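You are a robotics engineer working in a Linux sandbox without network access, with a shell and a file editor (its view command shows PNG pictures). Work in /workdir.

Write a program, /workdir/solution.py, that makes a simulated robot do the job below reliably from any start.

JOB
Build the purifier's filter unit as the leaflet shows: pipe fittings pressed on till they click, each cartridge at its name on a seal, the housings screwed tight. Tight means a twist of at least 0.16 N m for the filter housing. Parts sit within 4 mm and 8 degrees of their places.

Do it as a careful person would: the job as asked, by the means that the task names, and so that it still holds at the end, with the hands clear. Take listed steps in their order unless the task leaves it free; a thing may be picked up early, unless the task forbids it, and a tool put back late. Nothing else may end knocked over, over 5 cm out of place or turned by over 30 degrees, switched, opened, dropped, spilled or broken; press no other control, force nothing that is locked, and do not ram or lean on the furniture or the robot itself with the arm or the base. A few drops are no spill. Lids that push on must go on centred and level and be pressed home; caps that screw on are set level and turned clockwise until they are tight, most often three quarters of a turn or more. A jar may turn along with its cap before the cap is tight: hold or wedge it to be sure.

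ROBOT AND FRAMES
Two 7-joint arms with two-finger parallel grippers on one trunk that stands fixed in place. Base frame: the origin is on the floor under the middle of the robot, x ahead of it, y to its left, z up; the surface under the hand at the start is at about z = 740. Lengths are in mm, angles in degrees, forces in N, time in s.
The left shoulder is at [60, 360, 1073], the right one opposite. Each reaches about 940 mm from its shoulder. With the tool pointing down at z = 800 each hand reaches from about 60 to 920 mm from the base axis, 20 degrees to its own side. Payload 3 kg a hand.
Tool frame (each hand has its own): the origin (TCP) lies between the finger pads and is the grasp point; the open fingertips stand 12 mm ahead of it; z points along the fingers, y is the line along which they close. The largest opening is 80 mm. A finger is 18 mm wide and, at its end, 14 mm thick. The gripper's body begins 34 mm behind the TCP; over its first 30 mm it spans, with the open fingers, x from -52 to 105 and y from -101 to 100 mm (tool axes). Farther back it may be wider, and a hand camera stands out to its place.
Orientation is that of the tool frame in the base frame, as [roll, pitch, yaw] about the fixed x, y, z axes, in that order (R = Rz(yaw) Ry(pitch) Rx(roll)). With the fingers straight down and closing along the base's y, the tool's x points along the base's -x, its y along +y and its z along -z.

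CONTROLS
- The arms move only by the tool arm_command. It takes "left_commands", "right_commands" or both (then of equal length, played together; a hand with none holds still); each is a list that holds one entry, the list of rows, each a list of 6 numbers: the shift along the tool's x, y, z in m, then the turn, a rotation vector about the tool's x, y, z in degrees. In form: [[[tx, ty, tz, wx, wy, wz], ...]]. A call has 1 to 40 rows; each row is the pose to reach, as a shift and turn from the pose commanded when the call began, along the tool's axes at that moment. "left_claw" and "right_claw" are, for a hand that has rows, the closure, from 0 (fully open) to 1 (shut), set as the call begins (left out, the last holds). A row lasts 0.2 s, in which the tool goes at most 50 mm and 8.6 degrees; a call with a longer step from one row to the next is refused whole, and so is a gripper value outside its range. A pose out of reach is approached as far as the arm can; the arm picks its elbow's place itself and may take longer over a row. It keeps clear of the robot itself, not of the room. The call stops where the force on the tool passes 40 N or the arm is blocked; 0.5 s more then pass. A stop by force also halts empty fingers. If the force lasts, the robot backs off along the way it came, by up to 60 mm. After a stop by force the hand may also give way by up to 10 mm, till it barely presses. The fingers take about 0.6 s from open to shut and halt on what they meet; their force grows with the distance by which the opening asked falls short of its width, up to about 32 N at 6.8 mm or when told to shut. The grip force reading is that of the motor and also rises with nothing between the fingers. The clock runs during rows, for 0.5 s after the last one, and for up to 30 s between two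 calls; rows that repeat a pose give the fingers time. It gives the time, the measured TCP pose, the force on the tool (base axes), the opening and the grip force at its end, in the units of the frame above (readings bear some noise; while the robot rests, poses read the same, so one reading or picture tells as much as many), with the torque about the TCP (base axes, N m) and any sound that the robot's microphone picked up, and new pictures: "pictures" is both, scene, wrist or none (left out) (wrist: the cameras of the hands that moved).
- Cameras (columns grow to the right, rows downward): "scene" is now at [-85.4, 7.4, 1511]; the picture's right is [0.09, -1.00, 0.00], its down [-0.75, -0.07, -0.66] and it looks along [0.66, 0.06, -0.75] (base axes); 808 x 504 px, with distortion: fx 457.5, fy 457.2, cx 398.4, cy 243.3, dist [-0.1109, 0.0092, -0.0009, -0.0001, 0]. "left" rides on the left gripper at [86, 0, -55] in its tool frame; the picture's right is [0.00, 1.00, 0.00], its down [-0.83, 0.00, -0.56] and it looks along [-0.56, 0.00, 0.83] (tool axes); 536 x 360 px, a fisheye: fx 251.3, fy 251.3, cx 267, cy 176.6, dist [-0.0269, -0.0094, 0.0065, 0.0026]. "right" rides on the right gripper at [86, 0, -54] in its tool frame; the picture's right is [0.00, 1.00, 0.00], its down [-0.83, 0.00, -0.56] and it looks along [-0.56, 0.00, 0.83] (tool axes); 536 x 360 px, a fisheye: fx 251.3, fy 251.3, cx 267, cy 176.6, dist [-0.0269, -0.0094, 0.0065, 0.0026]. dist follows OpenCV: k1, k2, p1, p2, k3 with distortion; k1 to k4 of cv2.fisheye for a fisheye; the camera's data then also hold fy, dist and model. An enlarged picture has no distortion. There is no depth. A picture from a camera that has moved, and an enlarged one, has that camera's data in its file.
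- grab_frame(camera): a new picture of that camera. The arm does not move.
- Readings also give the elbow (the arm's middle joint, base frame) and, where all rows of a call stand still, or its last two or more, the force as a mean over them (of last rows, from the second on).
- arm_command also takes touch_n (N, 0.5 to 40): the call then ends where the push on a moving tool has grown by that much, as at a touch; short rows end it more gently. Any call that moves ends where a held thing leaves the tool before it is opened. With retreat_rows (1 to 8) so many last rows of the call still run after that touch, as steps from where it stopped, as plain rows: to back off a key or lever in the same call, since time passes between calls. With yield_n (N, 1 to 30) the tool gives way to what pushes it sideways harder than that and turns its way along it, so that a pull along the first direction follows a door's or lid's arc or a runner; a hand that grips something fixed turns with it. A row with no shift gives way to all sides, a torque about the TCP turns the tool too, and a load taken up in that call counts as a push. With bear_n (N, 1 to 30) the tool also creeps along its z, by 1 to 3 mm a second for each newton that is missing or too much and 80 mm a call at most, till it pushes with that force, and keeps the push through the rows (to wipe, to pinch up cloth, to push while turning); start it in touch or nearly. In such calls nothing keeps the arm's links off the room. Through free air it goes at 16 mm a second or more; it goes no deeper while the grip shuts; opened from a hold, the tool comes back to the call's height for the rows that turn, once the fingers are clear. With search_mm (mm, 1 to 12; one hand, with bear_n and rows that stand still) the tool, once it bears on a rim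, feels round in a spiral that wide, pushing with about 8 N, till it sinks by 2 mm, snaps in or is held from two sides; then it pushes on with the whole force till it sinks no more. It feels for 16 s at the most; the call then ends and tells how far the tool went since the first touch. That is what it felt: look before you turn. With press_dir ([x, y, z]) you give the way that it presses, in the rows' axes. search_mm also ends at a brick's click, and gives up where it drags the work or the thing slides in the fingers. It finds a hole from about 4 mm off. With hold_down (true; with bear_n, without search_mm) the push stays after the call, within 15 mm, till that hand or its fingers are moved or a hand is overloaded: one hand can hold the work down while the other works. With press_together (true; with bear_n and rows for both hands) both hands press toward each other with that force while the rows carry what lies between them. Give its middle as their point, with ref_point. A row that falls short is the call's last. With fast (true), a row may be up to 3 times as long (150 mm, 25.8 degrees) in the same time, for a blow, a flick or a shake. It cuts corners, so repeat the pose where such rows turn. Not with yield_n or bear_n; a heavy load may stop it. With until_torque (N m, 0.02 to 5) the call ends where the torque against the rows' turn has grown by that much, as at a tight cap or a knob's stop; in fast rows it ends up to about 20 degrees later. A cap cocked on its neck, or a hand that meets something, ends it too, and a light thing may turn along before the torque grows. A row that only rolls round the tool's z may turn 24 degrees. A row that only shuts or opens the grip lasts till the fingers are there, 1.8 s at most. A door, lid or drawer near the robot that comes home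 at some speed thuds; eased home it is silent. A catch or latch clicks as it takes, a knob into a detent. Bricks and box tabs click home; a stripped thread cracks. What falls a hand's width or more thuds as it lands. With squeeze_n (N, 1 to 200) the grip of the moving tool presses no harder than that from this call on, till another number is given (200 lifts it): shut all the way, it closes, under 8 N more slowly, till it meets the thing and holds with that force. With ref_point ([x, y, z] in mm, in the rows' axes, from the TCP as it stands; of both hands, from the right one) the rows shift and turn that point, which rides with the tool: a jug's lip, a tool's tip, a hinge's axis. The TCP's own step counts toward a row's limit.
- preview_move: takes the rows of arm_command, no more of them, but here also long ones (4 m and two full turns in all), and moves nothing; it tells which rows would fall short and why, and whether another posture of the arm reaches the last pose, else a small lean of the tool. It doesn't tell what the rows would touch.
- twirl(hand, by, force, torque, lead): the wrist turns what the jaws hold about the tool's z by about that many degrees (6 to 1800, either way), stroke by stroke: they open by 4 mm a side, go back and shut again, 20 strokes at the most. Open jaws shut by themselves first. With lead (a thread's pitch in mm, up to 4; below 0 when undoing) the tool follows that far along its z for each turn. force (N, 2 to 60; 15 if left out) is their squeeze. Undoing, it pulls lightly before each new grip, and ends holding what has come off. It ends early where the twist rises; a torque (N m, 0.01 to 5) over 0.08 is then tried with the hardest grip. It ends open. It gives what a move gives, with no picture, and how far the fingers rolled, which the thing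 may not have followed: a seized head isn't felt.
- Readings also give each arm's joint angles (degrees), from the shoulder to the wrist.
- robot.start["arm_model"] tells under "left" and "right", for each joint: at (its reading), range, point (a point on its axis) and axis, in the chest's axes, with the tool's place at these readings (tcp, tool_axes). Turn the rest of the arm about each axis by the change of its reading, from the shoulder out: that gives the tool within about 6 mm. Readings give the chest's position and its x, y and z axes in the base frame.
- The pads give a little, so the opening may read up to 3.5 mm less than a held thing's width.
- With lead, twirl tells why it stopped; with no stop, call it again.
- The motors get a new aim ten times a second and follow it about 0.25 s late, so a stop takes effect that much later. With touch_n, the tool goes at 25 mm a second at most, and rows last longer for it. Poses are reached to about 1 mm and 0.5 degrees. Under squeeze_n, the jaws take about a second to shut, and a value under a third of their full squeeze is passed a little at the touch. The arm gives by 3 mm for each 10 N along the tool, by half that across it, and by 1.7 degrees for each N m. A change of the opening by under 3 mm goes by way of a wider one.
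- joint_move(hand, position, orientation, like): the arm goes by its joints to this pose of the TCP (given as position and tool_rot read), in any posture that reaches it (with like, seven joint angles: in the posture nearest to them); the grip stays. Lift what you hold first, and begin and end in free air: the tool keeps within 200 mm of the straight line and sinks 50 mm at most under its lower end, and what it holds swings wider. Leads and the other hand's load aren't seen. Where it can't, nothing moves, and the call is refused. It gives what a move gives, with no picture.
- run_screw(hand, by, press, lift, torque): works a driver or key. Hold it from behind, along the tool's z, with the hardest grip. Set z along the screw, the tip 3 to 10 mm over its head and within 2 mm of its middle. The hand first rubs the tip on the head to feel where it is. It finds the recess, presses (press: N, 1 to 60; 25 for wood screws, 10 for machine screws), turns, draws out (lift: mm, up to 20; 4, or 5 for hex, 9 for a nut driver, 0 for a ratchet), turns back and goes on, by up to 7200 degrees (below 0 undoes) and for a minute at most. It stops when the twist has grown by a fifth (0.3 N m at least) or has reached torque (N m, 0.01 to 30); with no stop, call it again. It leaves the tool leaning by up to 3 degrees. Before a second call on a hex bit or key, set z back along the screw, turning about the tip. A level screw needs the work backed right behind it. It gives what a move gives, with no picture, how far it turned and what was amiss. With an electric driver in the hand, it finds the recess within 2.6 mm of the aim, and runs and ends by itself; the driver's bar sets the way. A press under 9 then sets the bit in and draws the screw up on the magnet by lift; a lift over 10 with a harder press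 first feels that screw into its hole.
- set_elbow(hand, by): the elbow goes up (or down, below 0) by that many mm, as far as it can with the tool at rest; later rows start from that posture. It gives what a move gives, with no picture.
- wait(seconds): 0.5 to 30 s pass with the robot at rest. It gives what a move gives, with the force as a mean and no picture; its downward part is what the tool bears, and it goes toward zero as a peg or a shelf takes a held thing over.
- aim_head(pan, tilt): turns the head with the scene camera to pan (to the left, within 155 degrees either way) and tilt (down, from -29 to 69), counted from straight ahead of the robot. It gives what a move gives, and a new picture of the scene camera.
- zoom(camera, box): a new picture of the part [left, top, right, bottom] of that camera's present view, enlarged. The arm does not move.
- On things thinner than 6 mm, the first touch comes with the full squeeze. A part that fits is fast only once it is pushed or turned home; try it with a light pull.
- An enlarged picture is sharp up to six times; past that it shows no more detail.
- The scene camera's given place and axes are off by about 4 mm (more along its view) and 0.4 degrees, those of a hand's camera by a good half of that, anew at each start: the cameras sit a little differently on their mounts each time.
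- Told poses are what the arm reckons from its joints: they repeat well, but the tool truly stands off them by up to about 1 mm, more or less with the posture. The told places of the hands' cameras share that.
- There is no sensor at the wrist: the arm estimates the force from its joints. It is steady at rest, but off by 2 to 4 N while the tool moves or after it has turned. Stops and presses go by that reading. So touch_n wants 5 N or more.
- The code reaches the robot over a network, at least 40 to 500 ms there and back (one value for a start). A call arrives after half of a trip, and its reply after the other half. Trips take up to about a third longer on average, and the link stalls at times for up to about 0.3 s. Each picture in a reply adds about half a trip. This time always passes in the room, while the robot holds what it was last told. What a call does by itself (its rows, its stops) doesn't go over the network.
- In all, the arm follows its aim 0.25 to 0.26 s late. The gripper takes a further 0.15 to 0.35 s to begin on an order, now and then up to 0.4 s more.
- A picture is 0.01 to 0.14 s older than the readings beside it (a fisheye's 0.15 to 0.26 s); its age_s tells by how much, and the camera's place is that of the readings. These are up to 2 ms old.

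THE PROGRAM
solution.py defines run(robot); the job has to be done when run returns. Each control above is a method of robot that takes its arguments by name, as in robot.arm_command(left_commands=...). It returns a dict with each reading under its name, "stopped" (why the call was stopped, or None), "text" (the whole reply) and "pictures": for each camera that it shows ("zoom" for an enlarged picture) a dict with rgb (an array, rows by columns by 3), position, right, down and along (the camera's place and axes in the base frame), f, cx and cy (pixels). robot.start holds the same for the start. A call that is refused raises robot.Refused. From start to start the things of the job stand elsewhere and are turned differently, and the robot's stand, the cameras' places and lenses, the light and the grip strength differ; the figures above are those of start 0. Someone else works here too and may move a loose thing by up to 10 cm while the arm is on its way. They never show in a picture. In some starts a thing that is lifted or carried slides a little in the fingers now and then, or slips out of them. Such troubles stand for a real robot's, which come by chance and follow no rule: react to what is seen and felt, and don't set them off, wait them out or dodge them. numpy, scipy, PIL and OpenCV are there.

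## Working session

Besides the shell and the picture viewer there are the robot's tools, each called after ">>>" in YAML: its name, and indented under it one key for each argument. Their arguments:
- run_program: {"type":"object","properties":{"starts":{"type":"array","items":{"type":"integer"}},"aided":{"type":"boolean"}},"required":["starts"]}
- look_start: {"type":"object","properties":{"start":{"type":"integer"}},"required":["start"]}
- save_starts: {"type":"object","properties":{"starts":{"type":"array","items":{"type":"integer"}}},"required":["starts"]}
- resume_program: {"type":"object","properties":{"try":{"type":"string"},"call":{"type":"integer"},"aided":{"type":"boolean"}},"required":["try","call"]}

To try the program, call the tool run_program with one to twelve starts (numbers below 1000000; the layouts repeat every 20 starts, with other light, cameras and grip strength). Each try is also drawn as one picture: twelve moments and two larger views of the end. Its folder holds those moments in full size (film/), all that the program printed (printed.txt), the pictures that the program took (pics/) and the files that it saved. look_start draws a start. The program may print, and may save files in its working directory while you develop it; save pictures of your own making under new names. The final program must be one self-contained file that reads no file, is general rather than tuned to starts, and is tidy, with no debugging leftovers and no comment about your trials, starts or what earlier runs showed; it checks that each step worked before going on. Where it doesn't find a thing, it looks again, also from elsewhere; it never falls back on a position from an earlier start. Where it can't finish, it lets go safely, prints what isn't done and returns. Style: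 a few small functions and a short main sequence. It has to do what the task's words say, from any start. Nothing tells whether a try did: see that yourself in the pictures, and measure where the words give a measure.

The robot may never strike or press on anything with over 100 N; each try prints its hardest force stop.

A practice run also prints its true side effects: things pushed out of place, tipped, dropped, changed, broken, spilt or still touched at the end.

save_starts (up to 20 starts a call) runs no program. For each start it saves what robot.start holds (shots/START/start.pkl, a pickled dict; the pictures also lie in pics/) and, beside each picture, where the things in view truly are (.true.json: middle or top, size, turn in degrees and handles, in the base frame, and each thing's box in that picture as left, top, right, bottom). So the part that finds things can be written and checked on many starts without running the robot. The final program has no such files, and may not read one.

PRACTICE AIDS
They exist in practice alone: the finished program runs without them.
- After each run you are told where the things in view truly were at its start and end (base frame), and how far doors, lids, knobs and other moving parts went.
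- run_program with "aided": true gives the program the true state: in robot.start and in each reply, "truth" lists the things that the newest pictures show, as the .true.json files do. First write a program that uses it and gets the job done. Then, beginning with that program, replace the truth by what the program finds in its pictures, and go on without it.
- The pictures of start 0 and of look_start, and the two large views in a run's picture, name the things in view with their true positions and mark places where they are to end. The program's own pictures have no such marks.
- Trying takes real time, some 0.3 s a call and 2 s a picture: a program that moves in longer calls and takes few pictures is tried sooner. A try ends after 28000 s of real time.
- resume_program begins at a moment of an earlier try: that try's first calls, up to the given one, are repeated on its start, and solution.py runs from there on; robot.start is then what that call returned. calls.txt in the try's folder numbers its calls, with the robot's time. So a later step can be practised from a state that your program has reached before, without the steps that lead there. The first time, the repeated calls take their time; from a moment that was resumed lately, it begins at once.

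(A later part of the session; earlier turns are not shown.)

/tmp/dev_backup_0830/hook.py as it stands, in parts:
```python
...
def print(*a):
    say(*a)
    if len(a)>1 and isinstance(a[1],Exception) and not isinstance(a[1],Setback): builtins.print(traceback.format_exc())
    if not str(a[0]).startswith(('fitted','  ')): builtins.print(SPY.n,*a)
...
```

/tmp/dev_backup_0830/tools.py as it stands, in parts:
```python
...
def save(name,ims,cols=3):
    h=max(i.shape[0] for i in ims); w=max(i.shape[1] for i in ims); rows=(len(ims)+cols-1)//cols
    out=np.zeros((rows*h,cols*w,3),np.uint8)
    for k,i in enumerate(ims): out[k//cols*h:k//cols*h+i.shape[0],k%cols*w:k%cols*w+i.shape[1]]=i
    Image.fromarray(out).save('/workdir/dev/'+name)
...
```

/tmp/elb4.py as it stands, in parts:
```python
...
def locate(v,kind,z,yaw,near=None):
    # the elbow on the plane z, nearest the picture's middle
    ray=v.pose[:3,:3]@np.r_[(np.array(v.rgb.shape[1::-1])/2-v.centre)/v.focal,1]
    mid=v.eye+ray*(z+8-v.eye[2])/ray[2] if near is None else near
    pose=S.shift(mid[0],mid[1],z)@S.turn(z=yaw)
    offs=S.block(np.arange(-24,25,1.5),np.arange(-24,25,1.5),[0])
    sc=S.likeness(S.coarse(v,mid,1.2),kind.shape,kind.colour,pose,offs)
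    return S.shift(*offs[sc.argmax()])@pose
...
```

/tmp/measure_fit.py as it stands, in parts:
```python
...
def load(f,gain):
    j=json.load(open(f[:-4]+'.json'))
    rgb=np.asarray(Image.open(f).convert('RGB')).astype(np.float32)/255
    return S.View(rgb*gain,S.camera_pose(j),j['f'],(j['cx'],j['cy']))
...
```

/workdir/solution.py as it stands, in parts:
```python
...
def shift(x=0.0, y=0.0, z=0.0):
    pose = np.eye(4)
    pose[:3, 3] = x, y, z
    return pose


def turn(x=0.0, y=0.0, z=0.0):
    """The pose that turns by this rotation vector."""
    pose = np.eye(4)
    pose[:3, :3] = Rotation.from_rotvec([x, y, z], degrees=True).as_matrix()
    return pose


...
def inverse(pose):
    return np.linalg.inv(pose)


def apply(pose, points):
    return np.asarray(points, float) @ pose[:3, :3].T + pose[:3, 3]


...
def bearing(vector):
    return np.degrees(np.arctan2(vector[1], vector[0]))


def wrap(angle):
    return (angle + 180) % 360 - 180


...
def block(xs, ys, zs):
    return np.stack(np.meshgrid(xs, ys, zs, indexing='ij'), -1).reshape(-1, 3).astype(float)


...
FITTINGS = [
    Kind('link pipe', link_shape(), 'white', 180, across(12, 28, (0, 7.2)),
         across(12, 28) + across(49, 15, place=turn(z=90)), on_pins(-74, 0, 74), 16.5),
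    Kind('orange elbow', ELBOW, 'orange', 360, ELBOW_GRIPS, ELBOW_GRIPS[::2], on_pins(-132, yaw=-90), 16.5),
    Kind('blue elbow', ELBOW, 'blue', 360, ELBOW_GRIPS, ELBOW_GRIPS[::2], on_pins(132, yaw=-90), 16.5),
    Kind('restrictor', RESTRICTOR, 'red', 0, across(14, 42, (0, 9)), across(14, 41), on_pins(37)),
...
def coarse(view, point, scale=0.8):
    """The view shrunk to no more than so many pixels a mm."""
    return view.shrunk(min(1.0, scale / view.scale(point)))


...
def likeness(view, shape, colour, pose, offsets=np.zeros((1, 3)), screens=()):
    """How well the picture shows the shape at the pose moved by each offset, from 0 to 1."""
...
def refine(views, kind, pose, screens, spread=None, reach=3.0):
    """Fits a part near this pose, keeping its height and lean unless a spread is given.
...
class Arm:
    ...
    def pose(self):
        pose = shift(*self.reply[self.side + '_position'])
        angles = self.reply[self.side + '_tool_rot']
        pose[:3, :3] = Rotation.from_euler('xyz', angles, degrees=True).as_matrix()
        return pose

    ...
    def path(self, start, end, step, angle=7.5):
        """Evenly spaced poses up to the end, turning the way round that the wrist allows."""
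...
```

View /tmp/s719.png

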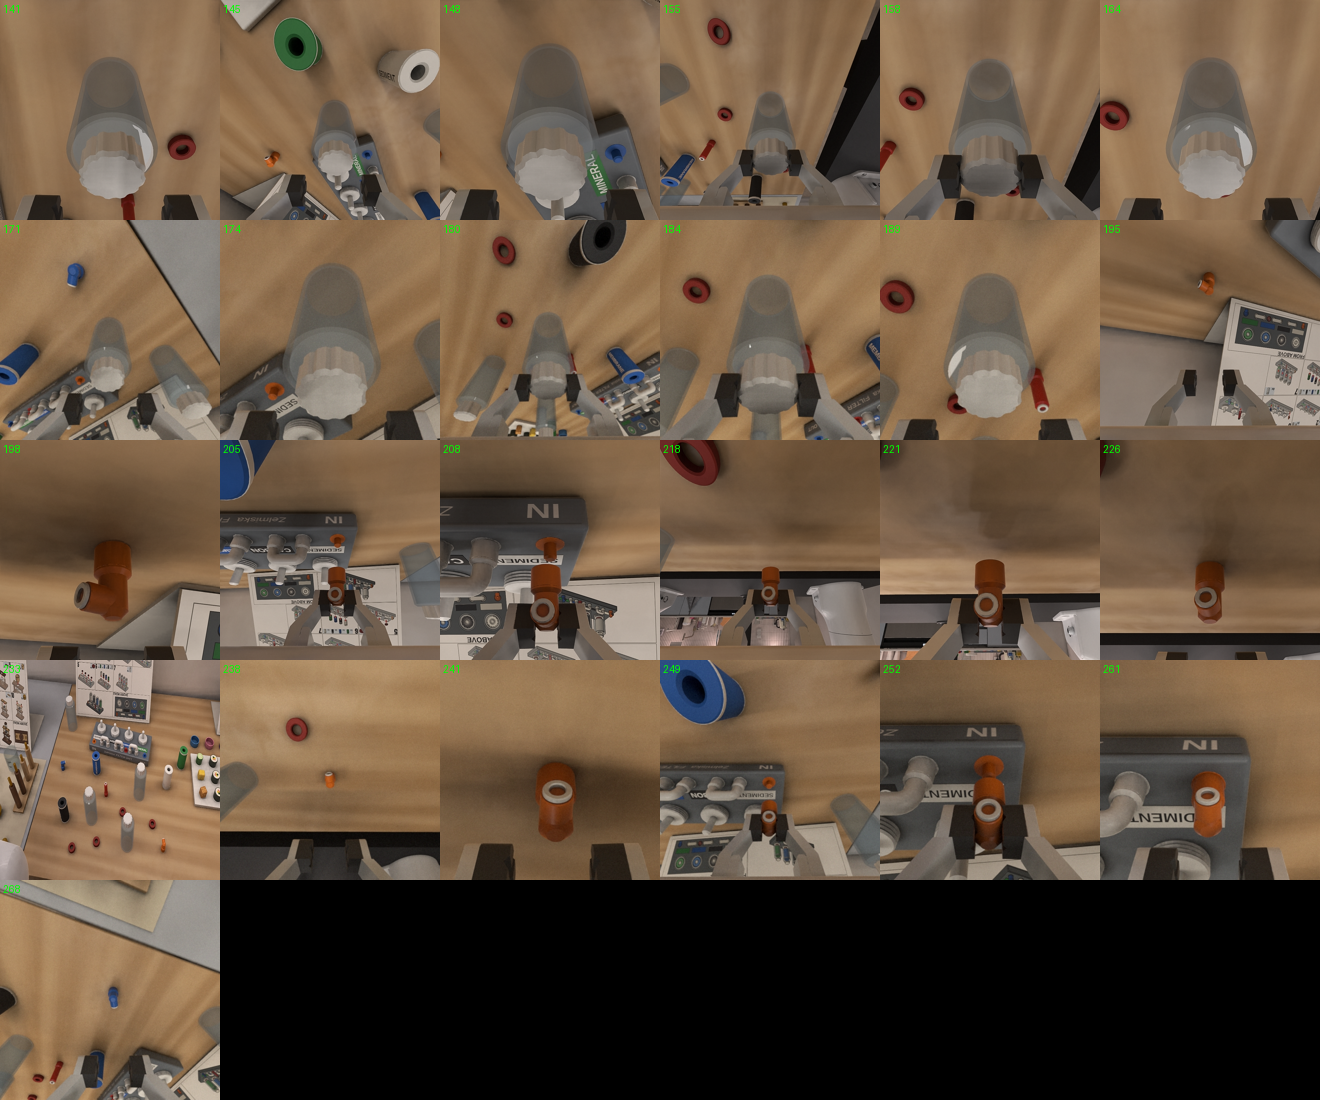

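View /tmp/s701.png

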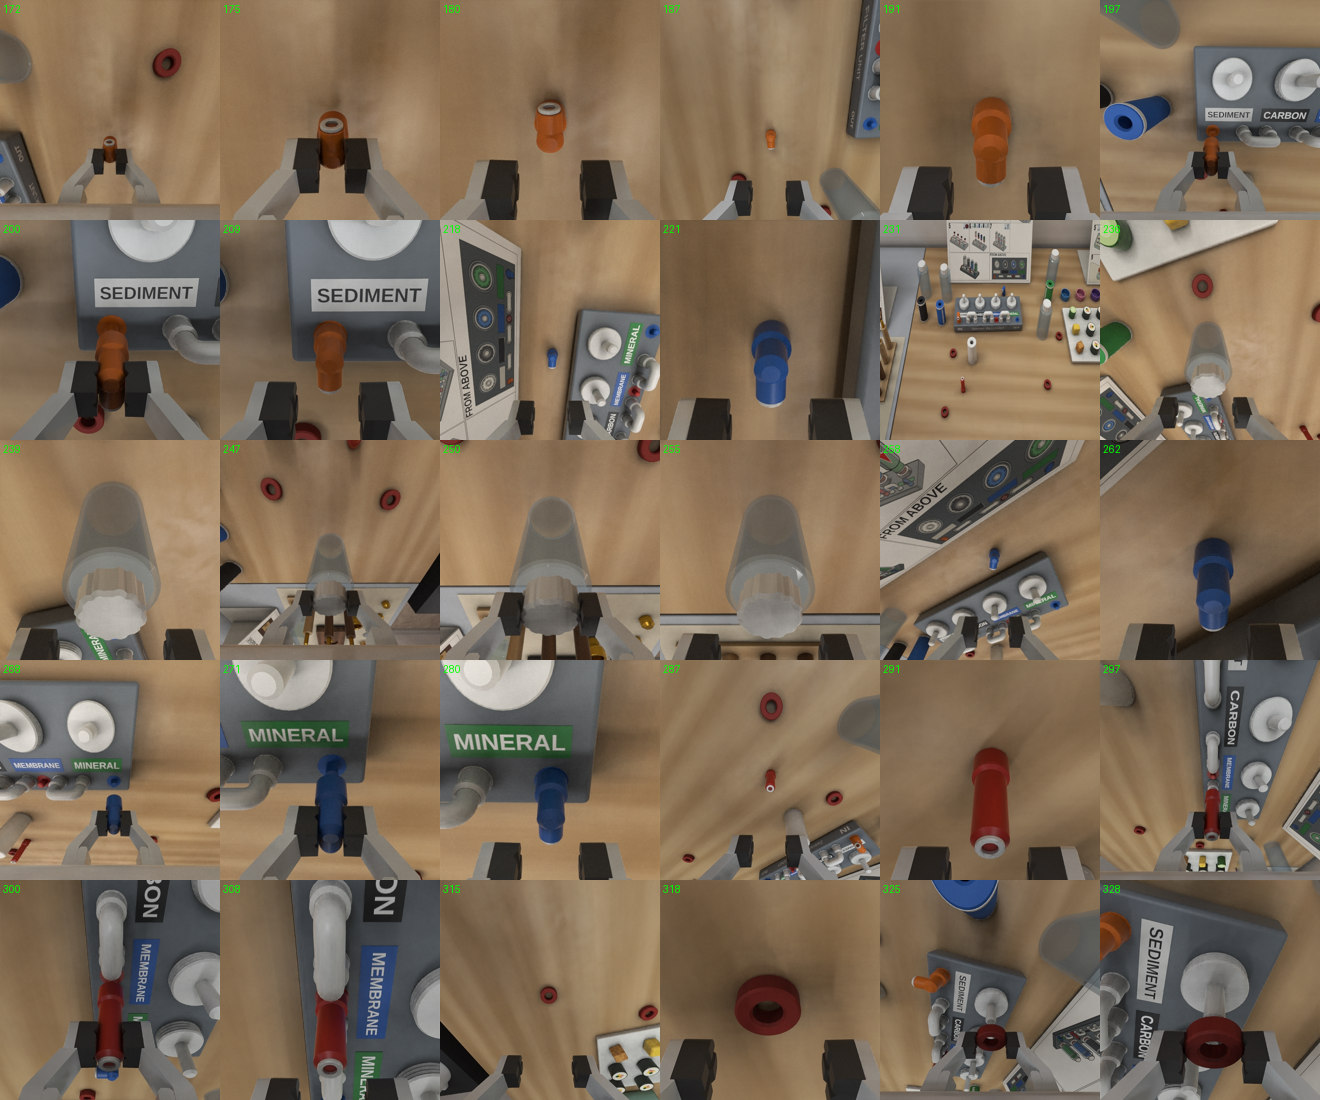

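```bash
cd /workdir && python3 - <<'E'
import sys,json,numpy as np,cv2
sys.path.insert(0,'/tmp'); sys.path.insert(0,'/workdir')
import solution as S
from measure_fit import load
from PIL import Image,ImageDraw
d='runs/031_start719/pics/'
base=S.shift(712,97,740)@S.turn(z=-97); seat=base@S.FITTINGS[1].seats[0]
M=Image.new('RGB',(536*3,536))
for i,n in enumerate((198,205,208,218,221,252)):
    v=load(d+f'{n}_zoom.png',np.float32(1))
    print(n,'eye',S.apply(S.inverse(seat),v.eye).round(1),'right yaw %.1f'%S.bearing(v.pose[:,0]),'tilt %.1f'%(56-np.degrees(np.arcsin(-v.pose[2,2]))))
for i,n in enumerate((208,221,226)):
    M.paste(Image.open(d+f'{n}_zoom.png').convert('RGB'),(536*i,0))
M.save('/tmp/a.png')
E
paste <(grep -E "zoom" runs/031_start719/calls.txt | cut -d' ' -f1) <(ls runs/031_start719/pics/*zoom.png | xargs -n1 basename | sort -n | cut -d_ -f1) | awk '$2>190 && $2<225 {printf "%s:%s ",$1,$2}'; echo; sed -n 160,186p runs/031_start719/calls.txt | tr '\n' ';'
```

```text
198 eye [-83.9 355.6  36.1] right yaw 108.5 tilt 30.2
205 eye [106.    0.2  81.6] right yaw 83.1 tilt 30.5
208 eye [1.04e+02 1.00e-01 5.76e+01] right yaw 82.6 tilt 30.5
218 eye [192.2 378.3  58.5] right yaw -90.3 tilt 30.2
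221 eye [191.2 377.3  23.3] right yaw -90.1 tilt 30.0
252 eye [ 91.3   1.4 104.6] right yaw 83.0 tilt 0.4
165:195 168:198 174:205 177:208 186:218 189:221 
160 251.5 s zoom;161 256.3 s arm_command;162 256.3 s preview_move;163 262.5 s arm_command;164 264.2 s arm_command;165 264.2 s zoom;166 265.4 s arm_command;167 269.8 s arm_command;168 269.8 s zoom;169 271.4 s arm_command;170 273.2 s arm_command;171 274.5 s arm_command;172 275.9 s arm_command;173 280.1 s arm_command;174 280.1 s zoom;175 281.2 s arm_command;176 282.9 s arm_command;177 282.9 s zoom;178 283.8 s arm_command;179 284.8 s arm_command;180 285.5 s arm_command;181 286.7 s arm_command;182 287.6 s arm_command;183 304.6 s arm_command;184 310.2 s arm_command;185 311.9 s arm_command;186 312.0 s zoom;
```

View /tmp/a.png

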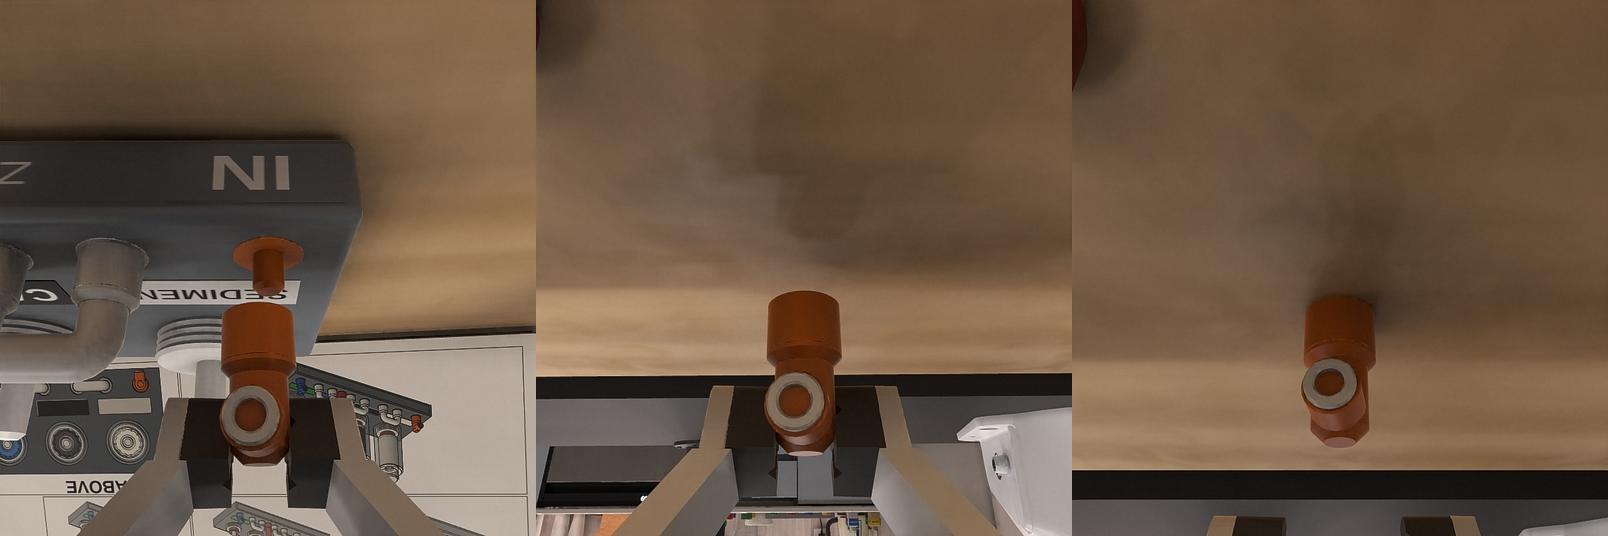

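```bash
cd /workdir && cat > /tmp/rel.py <<'E'
import sys,json,numpy as np,cv2
sys.path.insert(0,'/tmp'); sys.path.insert(0,'/workdir')
import solution as S
from measure_fit import load
from elb4 import locate
from PIL import Image,ImageDraw
d='runs/031_start719/pics/'; kind=S.FITTINGS[1]
v2=load(d+'198_zoom.png',np.float32(1)); v1=load(d+'195_zoom.png',np.float32(1))
print([round(S.bearing(v.pose[:,0]),1) for v in (v1,v2)],v1.eye,v2.eye)
head=S.bearing(v2.pose[:,0])-90
print('pads line',head,'eye bearing')
p0=locate(v2,kind,740,head-45); print(p0[:3,3], S.bearing(v2.eye-p0[:3,3]))
for v in (v1,v2):
    line=''
    for off in range(-90,91,15):
        p=S.shift(*p0[:3,3])@S.turn(z=head+off)
        offs=S.block(np.arange(-10,11,1.5),np.arange(-10,11,1.5),[0])
        sc=S.likeness(S.coarse(v,p[:3,3]),kind.shape,kind.colour,p,offs)
        s,q=S.refine([v],kind,S.shift(*offs[sc.argmax()])@p,[])
        line+=f'{off:+d}->{S.wrap(S.bearing(q[:,0])-head):+.0f}:{s:.2f}  '
    print(line)
E
python3 /tmp/rel.py
```

```text
[np.float64(108.5), np.float64(108.5)] [ 726.  -128.7  896.3] [ 726.3 -130.   804.1]
pads line 18.51338237903235 eye bearing
[822.15980909 -96.79252038 740.        ] -160.89303834044387
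-90->-93:0.59  -75->-78:0.63  -60->-71:0.61  -45->-46:0.51  -30->-29:0.47  -15->-12:0.52  +0->-1:0.53  +15->+14:0.53  +30->+30:0.53  +45->+44:0.52  +60->+61:0.50  +75->+76:0.49  +90->+92:0.50  
-90->-97:0.57  -75->-76:0.57  -60->-59:0.51  -45->-40:0.55  -30->-39:0.54  -15->-18:0.51  +0->-7:0.56  +15->+18:0.55  +30->+28:0.50  +45->+44:0.41  +60->+60:0.38  +75->+72:0.37  +90->+90:0.39  
```

```bash
cd /workdir && sed -i 's/head=S.bearing(v2.pose\[:,0\])-90/head=S.bearing(v2.pose[:,0])+90/' /tmp/rel.py && python3 /tmp/rel.py
```

```text
[np.float64(108.5), np.float64(108.5)] [ 726.  -128.7  896.3] [ 726.3 -130.   804.1]
pads line 198.51338237903235 eye bearing
[822.15980909 -96.79252038 740.        ] -160.89303834044387
-90->-88:0.50  -75->-73:0.49  -60->-59:0.48  -45->-43:0.54  -30->-28:0.63  -15->-9:0.78  +0->+0:0.79  +15->+14:0.78  +30->+25:0.70  +45->+50:0.77  +60->+51:0.75  +75->+71:0.65  +90->+87:0.59  
-90->-90:0.39  -75->-74:0.43  -60->-54:0.44  -45->-48:0.43  -30->-28:0.47  -15->+1:0.66  +0->+1:0.65  +15->+15:0.74  +30->+28:0.75  +45->+42:0.72  +60->+43:0.72  +75->+74:0.62  +90->+83:0.57  
```

```bash
cd /workdir; ls; cmp solution.py /tmp/solution_1230.py && echo same; wc -l solution.py; ls runs | tail -15; cat /tmp/measure_fit.py | head -80
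```

```text
dev
pics
runs
shots
solution.py
start0
same
1889 solution.py
028_start420
029_start407
030_start402
031_start700
031_start701
031_start702
031_start703
031_start704
031_start706
031_start707
031_start708
031_start711
031_start713
031_start717
031_start719
import sys,glob,os,json,re
import numpy as np
from PIL import Image
from multiprocessing import Pool
sys.path.insert(0,'/workdir')
import solution as S
END={401:(684,-7,-89),402:(702,127,-89),404:(705,142,-89),406:(690,147,-90),407:(676,185,-90),408:(714,71,-81),
     415:(710,43,-96),417:(700,42,75),420:(682,12,-90),423:(719,39,-78),425:(725,135,-90),431:(703,30,-73)}
def load(f,gain):
    j=json.load(open(f[:-4]+'.json'))
    rgb=np.asarray(Image.open(f).convert('RGB')).astype(np.float32)/255
    return S.View(rgb*gain,S.camera_pose(j),j['f'],(j['cx'],j['cy']))
def one(d):
    fs=sorted(glob.glob(d+'/pics/*zoom.png'),key=lambda f:int(os.path.basename(f).split('_')[0]))
    views=[(f,load(f,np.float32(1))) for f in fs]
    hand=[(f,v) for f,v in views if v.eye[2]<1300]
    n=int(d[-3:])
    if n in END:
        x,y,a=END[n]; base=S.shift(x,y,740)@S.turn(z=a)
    else:
        # the base from the last hand views: a coarse search on its labels
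        cands=[]
        for f,v in hand[-45:]:
            if (v.colours['green']>0.5).sum()<500 or (v.colours['blue']>0.5).sum()<500: continue
            try: gs=S.guess_base(v)
            except Exception: continue
            for g in gs[:2]:
                p,s=S.fit([(v,S.BASE)],g,S.ON_TABLE,6)
                cands.append((s,p))
            if len(cands)>=16: break
        def total(p): return np.mean([S.fit([(v,S.BASE)],p,[2,2,0,0,0,1],2)[1] for f,v in hand[-40::5]])
        base=max((p for s,p in sorted(cands,key=lambda c:-c[0])[:6]),key=total)
    out=[]
    for kind in S.FITTINGS[1:]:
        res=[]
        for f,v in hand[len(hand)*1//3:]:
            pose=base@kind.seats[0]
            if not v.holds(v.project(S.corners(kind.shape,pose)),4).all(): continue
            if v.scale(pose[:3,3])<1.2: continue
            if v.shows(kind.colour,S.apply(pose,kind.shape.core)[None]).mean()<0.55: continue
            b,sb=S.fit([(v,S.BASE)],base,[4,4,0,0,0,2],4)
            if sb<0.35: continue
            p,s=S.fit([(v,kind.shape)],b@kind.seats[0],[2,2,2,0,0,15 if kind.period else 0],3)
            p,s=S.fit([(v,kind.shape)],p,[2,2,2,0,0,15 if kind.period else 0],2)
            if s<0.7: continue
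            rel=S.inverse(b@kind.seats[0])@p
            res.append((np.linalg.norm(rel[:3,3]),S.bearing(rel[:,0])))
        r=np.array(res)
        out.append(f'{kind.name[:6]} n={len(r):2d} '+(f'off {np.median(r[:,0]):.1f} mm yaw {np.median(r[:,1]):+.1f}' if len(r) else ' '*19))
    return d[5:]+'  '+' | '.join(out)
if __name__=='__main__':
    with Pool(4) as p:
        for l in p.imap(one,sorted(glob.glob('runs/02[01]_start*'))): print(l,flush=True)
```

>>> run_program:
  starts: [705,709,710,712,714,715,716,718]

```text
start 705: the program ran to its end; ended at 1035 s after 590 calls; force stops 2, the hardest at 40 N; side effects: none; picture: runs/032_start705/film.png
truly, at the start (base frame, mm): filter base middle [725.0, 135.0, 774.0], turned -90.0 degrees; rubber seal middle [597.0, 300.0, 745.0], turned 76.0 degrees; sediment cartridge middle [599.0, -44.0, 776.0], turned 137.0 degrees; rubber seal middle [434.0, 7.0, 745.0], turned 66.0 degrees; carbon cartridge middle [593.0, 428.0, 776.0], turned 83.0 degrees; rubber seal middle [499.0, 379.0, 745.0], turned -66.0 degrees; membrane cartridge middle [585.0, 196.0, 776.0], turned -9.0 degrees; rubber seal middle [529.0, -94.0, 745.0], turned -7.0 degrees; mineral cartridge middle [625.0, -151.0, 776.0], turned -73.0 degrees; filter housing middle [754.0, 363.0, 800.0], turned 157.0 degrees; filter housing middle [724.0, -119.0, 800.0], turned 148.0 degrees; filter housing middle [853.0, 384.0, 800.0], turned 87.0 degrees; filter housing middle [822.0, -101.0, 800.0], turned 18.0 degrees; link pipe middle [480.0, 308.0, 757.0], turned -122.0 degrees; link pipe middle [495.0, 238.0, 757.0], turned -144.0 degrees; link pipe middle [482.0, 164.0, 757.0], turned -21.0 degrees
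truly, at the end (base frame, mm): filter base middle [724.0, 134.0, 774.0], turned -90.0 degrees; rubber seal middle [748.0, 245.0, 785.0], turned 61.0 degrees; sediment cartridge middle [749.0, 245.0, 826.0], turned 153.0 degrees; rubber seal middle [748.0, 97.0, 785.0], turned 97.0 degrees; carbon cartridge middle [748.0, 172.0, 826.0], turned 68.0 degrees; rubber seal middle [748.0, 171.0, 785.0], turned -81.0 degrees; membrane cartridge middle [748.0, 98.0, 826.0], turned -8.0 degrees; rubber seal middle [747.0, 23.0, 785.0], turned 98.0 degrees; mineral cartridge middle [748.0, 24.0, 826.0], turned -29.0 degrees; filter housing middle [748.0, 245.0, 828.0], turned -38.0 degrees; filter housing middle [748.0, 97.0, 828.0], turned -32.0 degrees; filter housing middle [748.0, 171.0, 828.0], turned -109.0 degrees; filter housing middle [748.0, 23.0, 828.0], turned -177.0 degrees; link pipe middle [682.0, 209.0, 785.0], turned -90.0 degrees; link pipe middle [682.0, 61.0, 785.0], turned -90.0 degrees; link pipe middle [682.0, 135.0, 785.0], turned -91.0 degrees
fitted: link pipe
fitted: link pipe
fitted: link pipe
fitted: orange elbow
fitted: blue elbow
fitted: restrictor
fitted: seal
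fitted: seal
fitted: seal
fitted: seal
fitted: sediment cartridge
fitted: carbon cartridge
fitted: membrane cartridge
fitted: mineral cartridge
the housing bears a twist of 0.41 N m
fitted: housing
the housing bears a twist of 0.60 N m
fitted: housing
the housing bears a twist of 0.40 N m
fitted: housing
the housing bears a twist of 0.67 N m
fitted: housing

start 709: the program ran to its end; ended at 1265 s after 678 calls; force stops 0; side effects: none; picture: runs/032_start709/film.png
truly, at the start (base frame, mm): filter base middle [725.0, 47.0, 774.0], turned -90.0 degrees; rubber seal middle [453.0, 240.0, 745.0], turned 21.0 degrees; sediment cartridge middle [606.0, -42.0, 776.0], turned -164.0 degrees; rubber seal middle [478.0, -188.0, 745.0], turned 49.0 degrees; carbon cartridge middle [592.0, 296.0, 776.0], turned -60.0 degrees; rubber seal middle [383.0, 199.0, 745.0], turned 36.0 degrees; membrane cartridge middle [600.0, 37.0, 776.0], turned 118.0 degrees; rubber seal middle [566.0, -243.0, 745.0], turned 17.0 degrees; mineral cartridge middle [638.0, -223.0, 776.0], turned -114.0 degrees; filter housing middle [721.0, 309.0, 800.0], turned -85.0 degrees; filter housing middle [751.0, -163.0, 800.0], turned 53.0 degrees; filter housing middle [830.0, 289.0, 800.0], turned -69.0 degrees; filter housing middle [751.0, -262.0, 800.0], turned -87.0 degrees; link pipe middle [565.0, 106.0, 757.0], turned -173.0 degrees; link pipe middle [463.0, -6.0, 757.0], turned -82.0 degrees; link pipe middle [538.0, -40.0, 757.0], turned 97.0 degrees
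truly, at the end (base frame, mm): filter base middle [710.0, 49.0, 774.0], turned -87.0 degrees; rubber seal middle [728.0, 162.0, 785.0], turned 22.0 degrees; sediment cartridge middle [729.0, 161.0, 826.0], turned 153.0 degrees; rubber seal middle [732.0, 87.0, 785.0], turned 83.0 degrees; carbon cartridge middle [732.0, 88.0, 826.0], turned -88.0 degrees; rubber seal middle [735.0, 14.0, 785.0], turned 9.0 degrees; membrane cartridge middle [736.0, 13.0, 826.0], turned 121.0 degrees; rubber seal middle [739.0, -61.0, 785.0], turned 5.0 degrees; mineral cartridge middle [740.0, -61.0, 826.0], turned -81.0 degrees; filter housing middle [728.0, 161.0, 828.0], turned 83.0 degrees; filter housing middle [736.0, 13.0, 828.0], turned -110.0 degrees; filter housing middle [732.0, 87.0, 828.0], turned 84.0 degrees; filter housing middle [739.0, -60.0, 828.0], turned 96.0 degrees; link pipe middle [668.0, 47.0, 785.0], turned -87.0 degrees; link pipe middle [664.0, 121.0, 785.0], turned -87.0 degrees; link pipe middle [671.0, -27.0, 785.0], turned 92.0 degrees
fitted: link pipe
fitted: link pipe
setback: it found no way there; nothing moved
fitted: link pipe
fitted: orange elbow
fitted: blue elbow
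fitted: restrictor
fitted: seal
fitted: seal
fitted: seal
fitted: seal
fitted: sediment cartridge
fitted: carbon cartridge
fitted: membrane cartridge
fitted: mineral cartridge
the housing bears a twist of 0.59 N m
fitted: housing
the housing bears a twist of 0.36 N m
fitted: housing
the housing bears a twist of 0.69 N m
fitted: housing
the housing bears a twist of 0.71 N m
fitted: housing

start 710: the program ran to its end; ended at 1787 s after 834 calls; force stops 0; side effects: none; picture: runs/032_start710/film.png
truly, at the start (base frame, mm): filter base middle [715.0, 107.0, 774.0], turned -106.0 degrees; rubber seal middle [396.0, 212.0, 745.0], turned 26.0 degrees; sediment cartridge middle [548.0, -2.0, 776.0], turned -40.0 degrees; rubber seal middle [351.0, 121.0, 745.0], turned -172.0 degrees; carbon cartridge middle [598.0, 402.0, 776.0], turned 150.0 degrees; rubber seal middle [439.0, 436.0, 745.0], turned 100.0 degrees; membrane cartridge middle [533.0, 307.0, 776.0], turned 7.0 degrees; rubber seal middle [493.0, -99.0, 745.0], turned 34.0 degrees; mineral cartridge middle [556.0, -160.0, 776.0], turned 108.0 degrees; filter housing middle [690.0, 340.0, 800.0], turned -93.0 degrees; filter housing middle [674.0, -117.0, 800.0], turned 73.0 degrees; filter housing middle [856.0, 412.0, 800.0], turned 25.0 degrees; filter housing middle [798.0, -155.0, 800.0], turned -54.0 degrees; link pipe middle [534.0, 225.0, 757.0], turned 100.0 degrees; link pipe middle [500.0, 123.0, 757.0], turned -45.0 degrees; link pipe middle [484.0, 220.0, 757.0], turned 58.0 degrees
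truly, at the end (base frame, mm): filter base middle [715.0, 106.0, 774.0], turned -106.0 degrees; rubber seal middle [769.0, 205.0, 785.0], turned 39.0 degrees; sediment cartridge middle [769.0, 205.0, 826.0], turned -26.0 degrees; rubber seal middle [748.0, 135.0, 785.0], turned -143.0 degrees; carbon cartridge middle [748.0, 135.0, 826.0], turned 134.0 degrees; rubber seal middle [727.0, 64.0, 785.0], turned -38.0 degrees; membrane cartridge middle [728.0, 63.0, 826.0], turned 6.0 degrees; rubber seal middle [706.0, -7.0, 785.0], turned 18.0 degrees; mineral cartridge middle [706.0, -7.0, 826.0], turned 121.0 degrees; filter housing middle [769.0, 206.0, 828.0], turned 71.0 degrees; filter housing middle [748.0, 135.0, 828.0], turned -78.0 degrees; filter housing middle [727.0, 64.0, 828.0], turned 129.0 degrees; filter housing middle [707.0, -7.0, 828.0], turned 138.0 degrees; link pipe middle [654.0, 47.0, 785.0], turned 74.0 degrees; link pipe middle [695.0, 189.0, 785.0], turned -106.0 degrees; link pipe middle [674.0, 118.0, 785.0], turned -106.0 degrees
fitted: link pipe
fitted: link pipe
fitted: link pipe
fitted: orange elbow
setback: the blue elbow is not where it was
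setback: the blue elbow is not where it was
setback: the blue elbow is not where it was
setback: the blue elbow is not where it was
setback: the blue elbow is not where it was
setback: the blue elbow is not where it was
fitted: blue elbow
fitted: restrictor
fitted: seal
fitted: seal
fitted: seal
fitted: seal
fitted: sediment cartridge
fitted: carbon cartridge
fitted: membrane cartridge
fitted: mineral cartridge
the housing bears a twist of 0.28 N m
fitted: housing
the housing bears a twist of 0.61 N m
fitted: housing
the housing bears a twist of 0.43 N m
fitted: housing
the housing bears a twist of 0.57 N m
fitted: housing

start 712: the program ran to its end; ended at 1100 s after 692 calls; force stops 0; side effects: none; picture: runs/032_start712/film.png
truly, at the start (base frame, mm): filter base middle [684.0, -6.0, 774.0], turned -87.0 degrees; rubber seal middle [560.0, 89.0, 745.0], turned -59.0 degrees; sediment cartridge middle [679.0, -291.0, 776.0], turned -178.0 degrees; rubber seal middle [406.0, -197.0, 745.0], turned -135.0 degrees; carbon cartridge middle [625.0, 299.0, 776.0], turned 178.0 degrees; rubber seal middle [492.0, 144.0, 745.0], turned -50.0 degrees; membrane cartridge middle [477.0, 31.0, 776.0], turned -49.0 degrees; rubber seal middle [480.0, -190.0, 745.0], turned 92.0 degrees; mineral cartridge middle [560.0, -207.0, 776.0], turned -8.0 degrees; filter housing middle [591.0, 227.0, 800.0], turned -66.0 degrees; filter housing middle [754.0, -223.0, 800.0], turned 160.0 degrees; filter housing middle [746.0, 238.0, 800.0], turned -167.0 degrees; filter housing middle [845.0, -289.0, 800.0], turned -175.0 degrees; link pipe middle [530.0, 23.0, 757.0], turned 85.0 degrees; link pipe middle [524.0, -101.0, 757.0], turned 54.0 degrees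; link pipe middle [390.0, -28.0, 757.0], turned -59.0 degrees
truly, at the end (base frame, mm): filter base middle [685.0, -7.0, 774.0], turned -87.0 degrees; rubber seal middle [714.0, -117.0, 785.0], turned -12.0 degrees; sediment cartridge middle [704.0, 105.0, 826.0], turned 170.0 degrees; rubber seal middle [704.0, 105.0, 785.0], turned -126.0 degrees; carbon cartridge middle [708.0, 31.0, 826.0], turned -179.0 degrees; rubber seal middle [711.0, -43.0, 785.0], turned -33.0 degrees; membrane cartridge middle [710.0, -43.0, 826.0], turned -58.0 degrees; rubber seal middle [707.0, 31.0, 785.0], turned 170.0 degrees; mineral cartridge middle [714.0, -117.0, 826.0], turned -6.0 degrees; filter housing middle [704.0, 105.0, 828.0], turned 98.0 degrees; filter housing middle [707.0, 31.0, 828.0], turned -3.0 degrees; filter housing middle [710.0, -43.0, 828.0], turned -29.0 degrees; filter housing middle [714.0, -117.0, 828.0], turned 22.0 degrees; link pipe middle [646.0, -83.0, 785.0], turned 93.0 degrees; link pipe middle [639.0, 65.0, 785.0], turned 92.0 degrees; link pipe middle [643.0, -9.0, 785.0], turned -88.0 degrees
fitted: link pipe
fitted: link pipe
fitted: link pipe
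fitted: orange elbow
fitted: blue elbow
fitted: restrictor
fitted: seal
fitted: seal
fitted: seal
fitted: seal
fitted: sediment cartridge
fitted: carbon cartridge
fitted: membrane cartridge
fitted: mineral cartridge
the housing bears a twist of 0.62 N m
fitted: housing
the housing bears a twist of 0.40 N m
fitted: housing
the housing bears a twist of 0.45 N m
fitted: housing
the housing bears a twist of 0.70 N m
fitted: housing

start 714: the program ran to its end; ended at 1178 s after 692 calls; force stops 1, the hardest at 40 N; side effects: none; picture: runs/032_start714/film.png
truly, at the start (base frame, mm): filter base middle [683.0, 138.0, 774.0], turned -94.0 degrees; rubber seal middle [501.0, 197.0, 745.0], turned -1.0 degrees; sediment cartridge middle [576.0, -82.0, 776.0], turned 15.0 degrees; rubber seal middle [557.0, -148.0, 745.0], turned -22.0 degrees; carbon cartridge middle [552.0, 450.0, 776.0], turned 49.0 degrees; rubber seal middle [452.0, 325.0, 745.0], turned -80.0 degrees; membrane cartridge middle [547.0, 357.0, 776.0], turned 101.0 degrees; rubber seal middle [424.0, -154.0, 745.0], turned -42.0 degrees; mineral cartridge middle [637.0, -174.0, 776.0], turned -165.0 degrees; filter housing middle [637.0, 356.0, 800.0], turned -91.0 degrees; filter housing middle [680.0, -90.0, 800.0], turned -90.0 degrees; filter housing middle [727.0, 374.0, 800.0], turned -96.0 degrees; filter housing middle [771.0, -163.0, 800.0], turned -90.0 degrees; link pipe middle [563.0, 192.0, 757.0], turned 121.0 degrees; link pipe middle [533.0, 87.0, 757.0], turned 64.0 degrees; link pipe middle [368.0, 124.0, 757.0], turned -112.0 degrees
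truly, at the end (base frame, mm): filter base middle [682.0, 137.0, 774.0], turned -94.0 degrees; rubber seal middle [714.0, 245.0, 785.0], turned 9.0 degrees; sediment cartridge middle [714.0, 245.0, 826.0], turned 55.0 degrees; rubber seal middle [698.0, 24.0, 785.0], turned 34.0 degrees; carbon cartridge middle [708.0, 171.0, 826.0], turned 59.0 degrees; rubber seal middle [708.0, 172.0, 785.0], turned -144.0 degrees; membrane cartridge middle [703.0, 98.0, 826.0], turned 82.0 degrees; rubber seal middle [704.0, 98.0, 785.0], turned -1.0 degrees; mineral cartridge middle [698.0, 24.0, 826.0], turned -154.0 degrees; filter housing middle [709.0, 172.0, 828.0], turned -171.0 degrees; filter housing middle [714.0, 246.0, 828.0], turned 116.0 degrees; filter housing middle [703.0, 98.0, 828.0], turned 94.0 degrees; filter housing middle [698.0, 24.0, 828.0], turned 101.0 degrees; link pipe middle [646.0, 213.0, 785.0], turned 86.0 degrees; link pipe middle [640.0, 140.0, 785.0], turned 86.0 degrees; link pipe middle [635.0, 66.0, 785.0], turned -94.0 degrees
fitted: link pipe
fitted: link pipe
fitted: link pipe
setback: the orange elbow is not where it was
fitted: orange elbow
setback: things stand otherwise than planned
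fitted: blue elbow
fitted: restrictor
fitted: seal
fitted: seal
fitted: seal
fitted: seal
fitted: sediment cartridge
fitted: carbon cartridge
fitted: membrane cartridge
fitted: mineral cartridge
the housing bears a twist of 0.31 N m
fitted: housing
the housing bears a twist of 0.40 N m
fitted: housing
the housing bears a twist of 0.48 N m
fitted: housing
the housing bears a twist of 0.23 N m
fitted: housing

start 715: the program ran to its end; ended at 1201 s after 621 calls; force stops 1, the hardest at 40 N; side effects: none; picture: runs/032_start715/film.png
truly, at the start (base frame, mm): filter base middle [745.0, 42.0, 774.0], turned -98.0 degrees; rubber seal middle [455.0, 262.0, 745.0], turned 172.0 degrees; sediment cartridge middle [600.0, -141.0, 776.0], turned 180.0 degrees; rubber seal middle [569.0, -14.0, 745.0], turned -22.0 degrees; carbon cartridge middle [562.0, 262.0, 776.0], turned -79.0 degrees; rubber seal middle [629.0, 355.0, 745.0], turned 31.0 degrees; membrane cartridge middle [605.0, 84.0, 776.0], turned 136.0 degrees; rubber seal middle [393.0, -157.0, 745.0], turned -173.0 degrees; mineral cartridge middle [603.0, -205.0, 776.0], turned 170.0 degrees; filter housing middle [741.0, 304.0, 800.0], turned -80.0 degrees; filter housing middle [760.0, -222.0, 800.0], turned -114.0 degrees; filter housing middle [863.0, 316.0, 800.0], turned 5.0 degrees; filter housing middle [862.0, -244.0, 800.0], turned -105.0 degrees; link pipe middle [458.0, 103.0, 757.0], turned 161.0 degrees; link pipe middle [489.0, 11.0, 757.0], turned -178.0 degrees; link pipe middle [461.0, -92.0, 757.0], turned -77.0 degrees
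truly, at the end (base frame, mm): filter base middle [712.0, 42.0, 774.0], turned -95.0 degrees; rubber seal middle [746.0, 150.0, 785.0], turned 165.0 degrees; sediment cartridge middle [746.0, 150.0, 826.0], turned -156.0 degrees; rubber seal middle [732.0, 3.0, 785.0], turned 33.0 degrees; carbon cartridge middle [739.0, 77.0, 826.0], turned -82.0 degrees; rubber seal middle [724.0, -71.0, 785.0], turned -34.0 degrees; membrane cartridge middle [732.0, 4.0, 826.0], turned 115.0 degrees; rubber seal middle [739.0, 77.0, 785.0], turned -108.0 degrees; mineral cartridge middle [725.0, -70.0, 826.0], turned 179.0 degrees; filter housing middle [746.0, 150.0, 828.0], turned 81.0 degrees; filter housing middle [732.0, 3.0, 828.0], turned 75.0 degrees; filter housing middle [739.0, 77.0, 828.0], turned 150.0 degrees; filter housing middle [725.0, -71.0, 828.0], turned 115.0 degrees; link pipe middle [677.0, 120.0, 785.0], turned 84.0 degrees; link pipe middle [663.0, -27.0, 785.0], turned -95.0 degrees; link pipe middle [670.0, 46.0, 785.0], turned -96.0 degrees
fitted: link pipe
fitted: link pipe
fitted: link pipe
fitted: orange elbow
fitted: blue elbow
fitted: restrictor
fitted: seal
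fitted: seal
fitted: seal
fitted: seal
fitted: sediment cartridge
fitted: carbon cartridge
fitted: membrane cartridge
fitted: mineral cartridge
the housing bears a twist of 0.68 N m
fitted: housing
the housing bears a twist of 0.40 N m
fitted: housing
the housing bears a twist of 0.83 N m
fitted: housing
the housing bears a twist of 0.88 N m
fitted: housing

start 716: the program ran to its end; ended at 1303 s after 648 calls; force stops 0; side effects: none; picture: runs/032_start716/film.png
truly, at the start (base frame, mm): filter base middle [704.0, 76.0, 774.0], turned -88.0 degrees; rubber seal middle [544.0, 138.0, 745.0], turned 124.0 degrees; sediment cartridge middle [597.0, -35.0, 776.0], turned -98.0 degrees; rubber seal middle [537.0, -50.0, 745.0], turned -170.0 degrees; carbon cartridge middle [594.0, 320.0, 776.0], turned -61.0 degrees; rubber seal middle [350.0, 217.0, 745.0], turned -18.0 degrees; membrane cartridge middle [533.0, 213.0, 776.0], turned -132.0 degrees; rubber seal middle [426.0, -136.0, 745.0], turned -9.0 degrees; mineral cartridge middle [598.0, -171.0, 776.0], turned -60.0 degrees; filter housing middle [707.0, 287.0, 800.0], turned -5.0 degrees; filter housing middle [691.0, -184.0, 800.0], turned 17.0 degrees; filter housing middle [800.0, 343.0, 800.0], turned 71.0 degrees; filter housing middle [826.0, -178.0, 800.0], turned -107.0 degrees; link pipe middle [433.0, 127.0, 757.0], turned -160.0 degrees; link pipe middle [516.0, 9.0, 757.0], turned 23.0 degrees; link pipe middle [380.0, 16.0, 757.0], turned 163.0 degrees
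truly, at the end (base frame, mm): filter base middle [704.0, 76.0, 774.0], turned -88.0 degrees; rubber seal middle [727.0, 114.0, 785.0], turned -174.0 degrees; sediment cartridge middle [724.0, 188.0, 826.0], turned -80.0 degrees; rubber seal middle [731.0, -34.0, 785.0], turned 137.0 degrees; carbon cartridge middle [726.0, 114.0, 826.0], turned -72.0 degrees; rubber seal middle [728.0, 40.0, 785.0], turned -46.0 degrees; membrane cartridge middle [730.0, 40.0, 826.0], turned -146.0 degrees; rubber seal middle [724.0, 188.0, 785.0], turned -37.0 degrees; mineral cartridge middle [732.0, -34.0, 826.0], turned -43.0 degrees; filter housing middle [724.0, 188.0, 828.0], turned 162.0 degrees; filter housing middle [731.0, -34.0, 828.0], turned -145.0 degrees; filter housing middle [727.0, 114.0, 828.0], turned -123.0 degrees; filter housing middle [729.0, 40.0, 828.0], turned 105.0 degrees; link pipe middle [659.0, 149.0, 785.0], turned 92.0 degrees; link pipe middle [664.0, 1.0, 785.0], turned 92.0 degrees; link pipe middle [662.0, 75.0, 785.0], turned 92.0 degrees
fitted: link pipe
fitted: link pipe
fitted: link pipe
fitted: orange elbow
fitted: blue elbow
fitted: restrictor
fitted: seal
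fitted: seal
fitted: seal
fitted: seal
fitted: sediment cartridge
fitted: carbon cartridge
fitted: membrane cartridge
fitted: mineral cartridge
the housing bears a twist of 0.24 N m
fitted: housing
the housing bears a twist of 0.39 N m
fitted: housing
the housing bears a twist of 0.24 N m
fitted: housing
the housing bears a twist of 0.48 N m
fitted: housing

start 718: the program ran to its end; ended at 1117 s after 651 calls; force stops 0; side effects: none; picture: runs/032_start718/film.png
truly, at the start (base frame, mm): filter base middle [738.0, 96.0, 774.0], turned 91.0 degrees; rubber seal middle [529.0, 229.0, 745.0], turned -176.0 degrees; sediment cartridge middle [644.0, -106.0, 776.0], turned -84.0 degrees; rubber seal middle [534.0, -14.0, 745.0], turned 7.0 degrees; carbon cartridge middle [698.0, 425.0, 776.0], turned -162.0 degrees; rubber seal middle [545.0, 359.0, 745.0], turned 133.0 degrees; membrane cartridge middle [620.0, 230.0, 776.0], turned -64.0 degrees; rubber seal middle [598.0, -200.0, 745.0], turned -65.0 degrees; mineral cartridge middle [800.0, -182.0, 776.0], turned 99.0 degrees; filter housing middle [673.0, 318.0, 800.0], turned 151.0 degrees; filter housing middle [714.0, -134.0, 800.0], turned -69.0 degrees; filter housing middle [799.0, 381.0, 800.0], turned 30.0 degrees; filter housing middle [926.0, -170.0, 800.0], turned -87.0 degrees; link pipe middle [495.0, 160.0, 757.0], turned 7.0 degrees; link pipe middle [568.0, 141.0, 757.0], turned 24.0 degrees; link pipe middle [522.0, 57.0, 757.0], turned 14.0 degrees
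truly, at the end (base frame, mm): filter base middle [739.0, 96.0, 774.0], turned 91.0 degrees; rubber seal middle [714.0, 133.0, 785.0], turned -101.0 degrees; sediment cartridge middle [717.0, -15.0, 826.0], turned -84.0 degrees; rubber seal middle [717.0, -14.0, 785.0], turned -49.0 degrees; carbon cartridge middle [715.0, 60.0, 826.0], turned -161.0 degrees; rubber seal middle [716.0, 60.0, 785.0], turned 104.0 degrees; membrane cartridge middle [714.0, 133.0, 826.0], turned -48.0 degrees; rubber seal middle [714.0, 207.0, 785.0], turned -34.0 degrees; mineral cartridge middle [713.0, 207.0, 826.0], turned 176.0 degrees; filter housing middle [715.0, 59.0, 828.0], turned -58.0 degrees; filter housing middle [716.0, -15.0, 828.0], turned 127.0 degrees; filter housing middle [714.0, 133.0, 828.0], turned -164.0 degrees; filter housing middle [713.0, 207.0, 828.0], turned -147.0 degrees; link pipe middle [780.0, 171.0, 785.0], turned -90.0 degrees; link pipe middle [782.0, 23.0, 785.0], turned 91.0 degrees; link pipe middle [781.0, 97.0, 785.0], turned 91.0 degrees
fitted: link pipe
fitted: link pipe
fitted: link pipe
fitted: orange elbow
fitted: blue elbow
fitted: restrictor
setback: the seal is not where it was
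fitted: seal
fitted: seal
fitted: seal
fitted: seal
fitted: sediment cartridge
fitted: carbon cartridge
fitted: membrane cartridge
fitted: mineral cartridge
the housing bears a twist of 0.37 N m
fitted: housing
the housing bears a twist of 0.27 N m
fitted: housing
the housing bears a twist of 0.33 N m
fitted: housing
the housing bears a twist of 0.66 N m
fitted: housing
```

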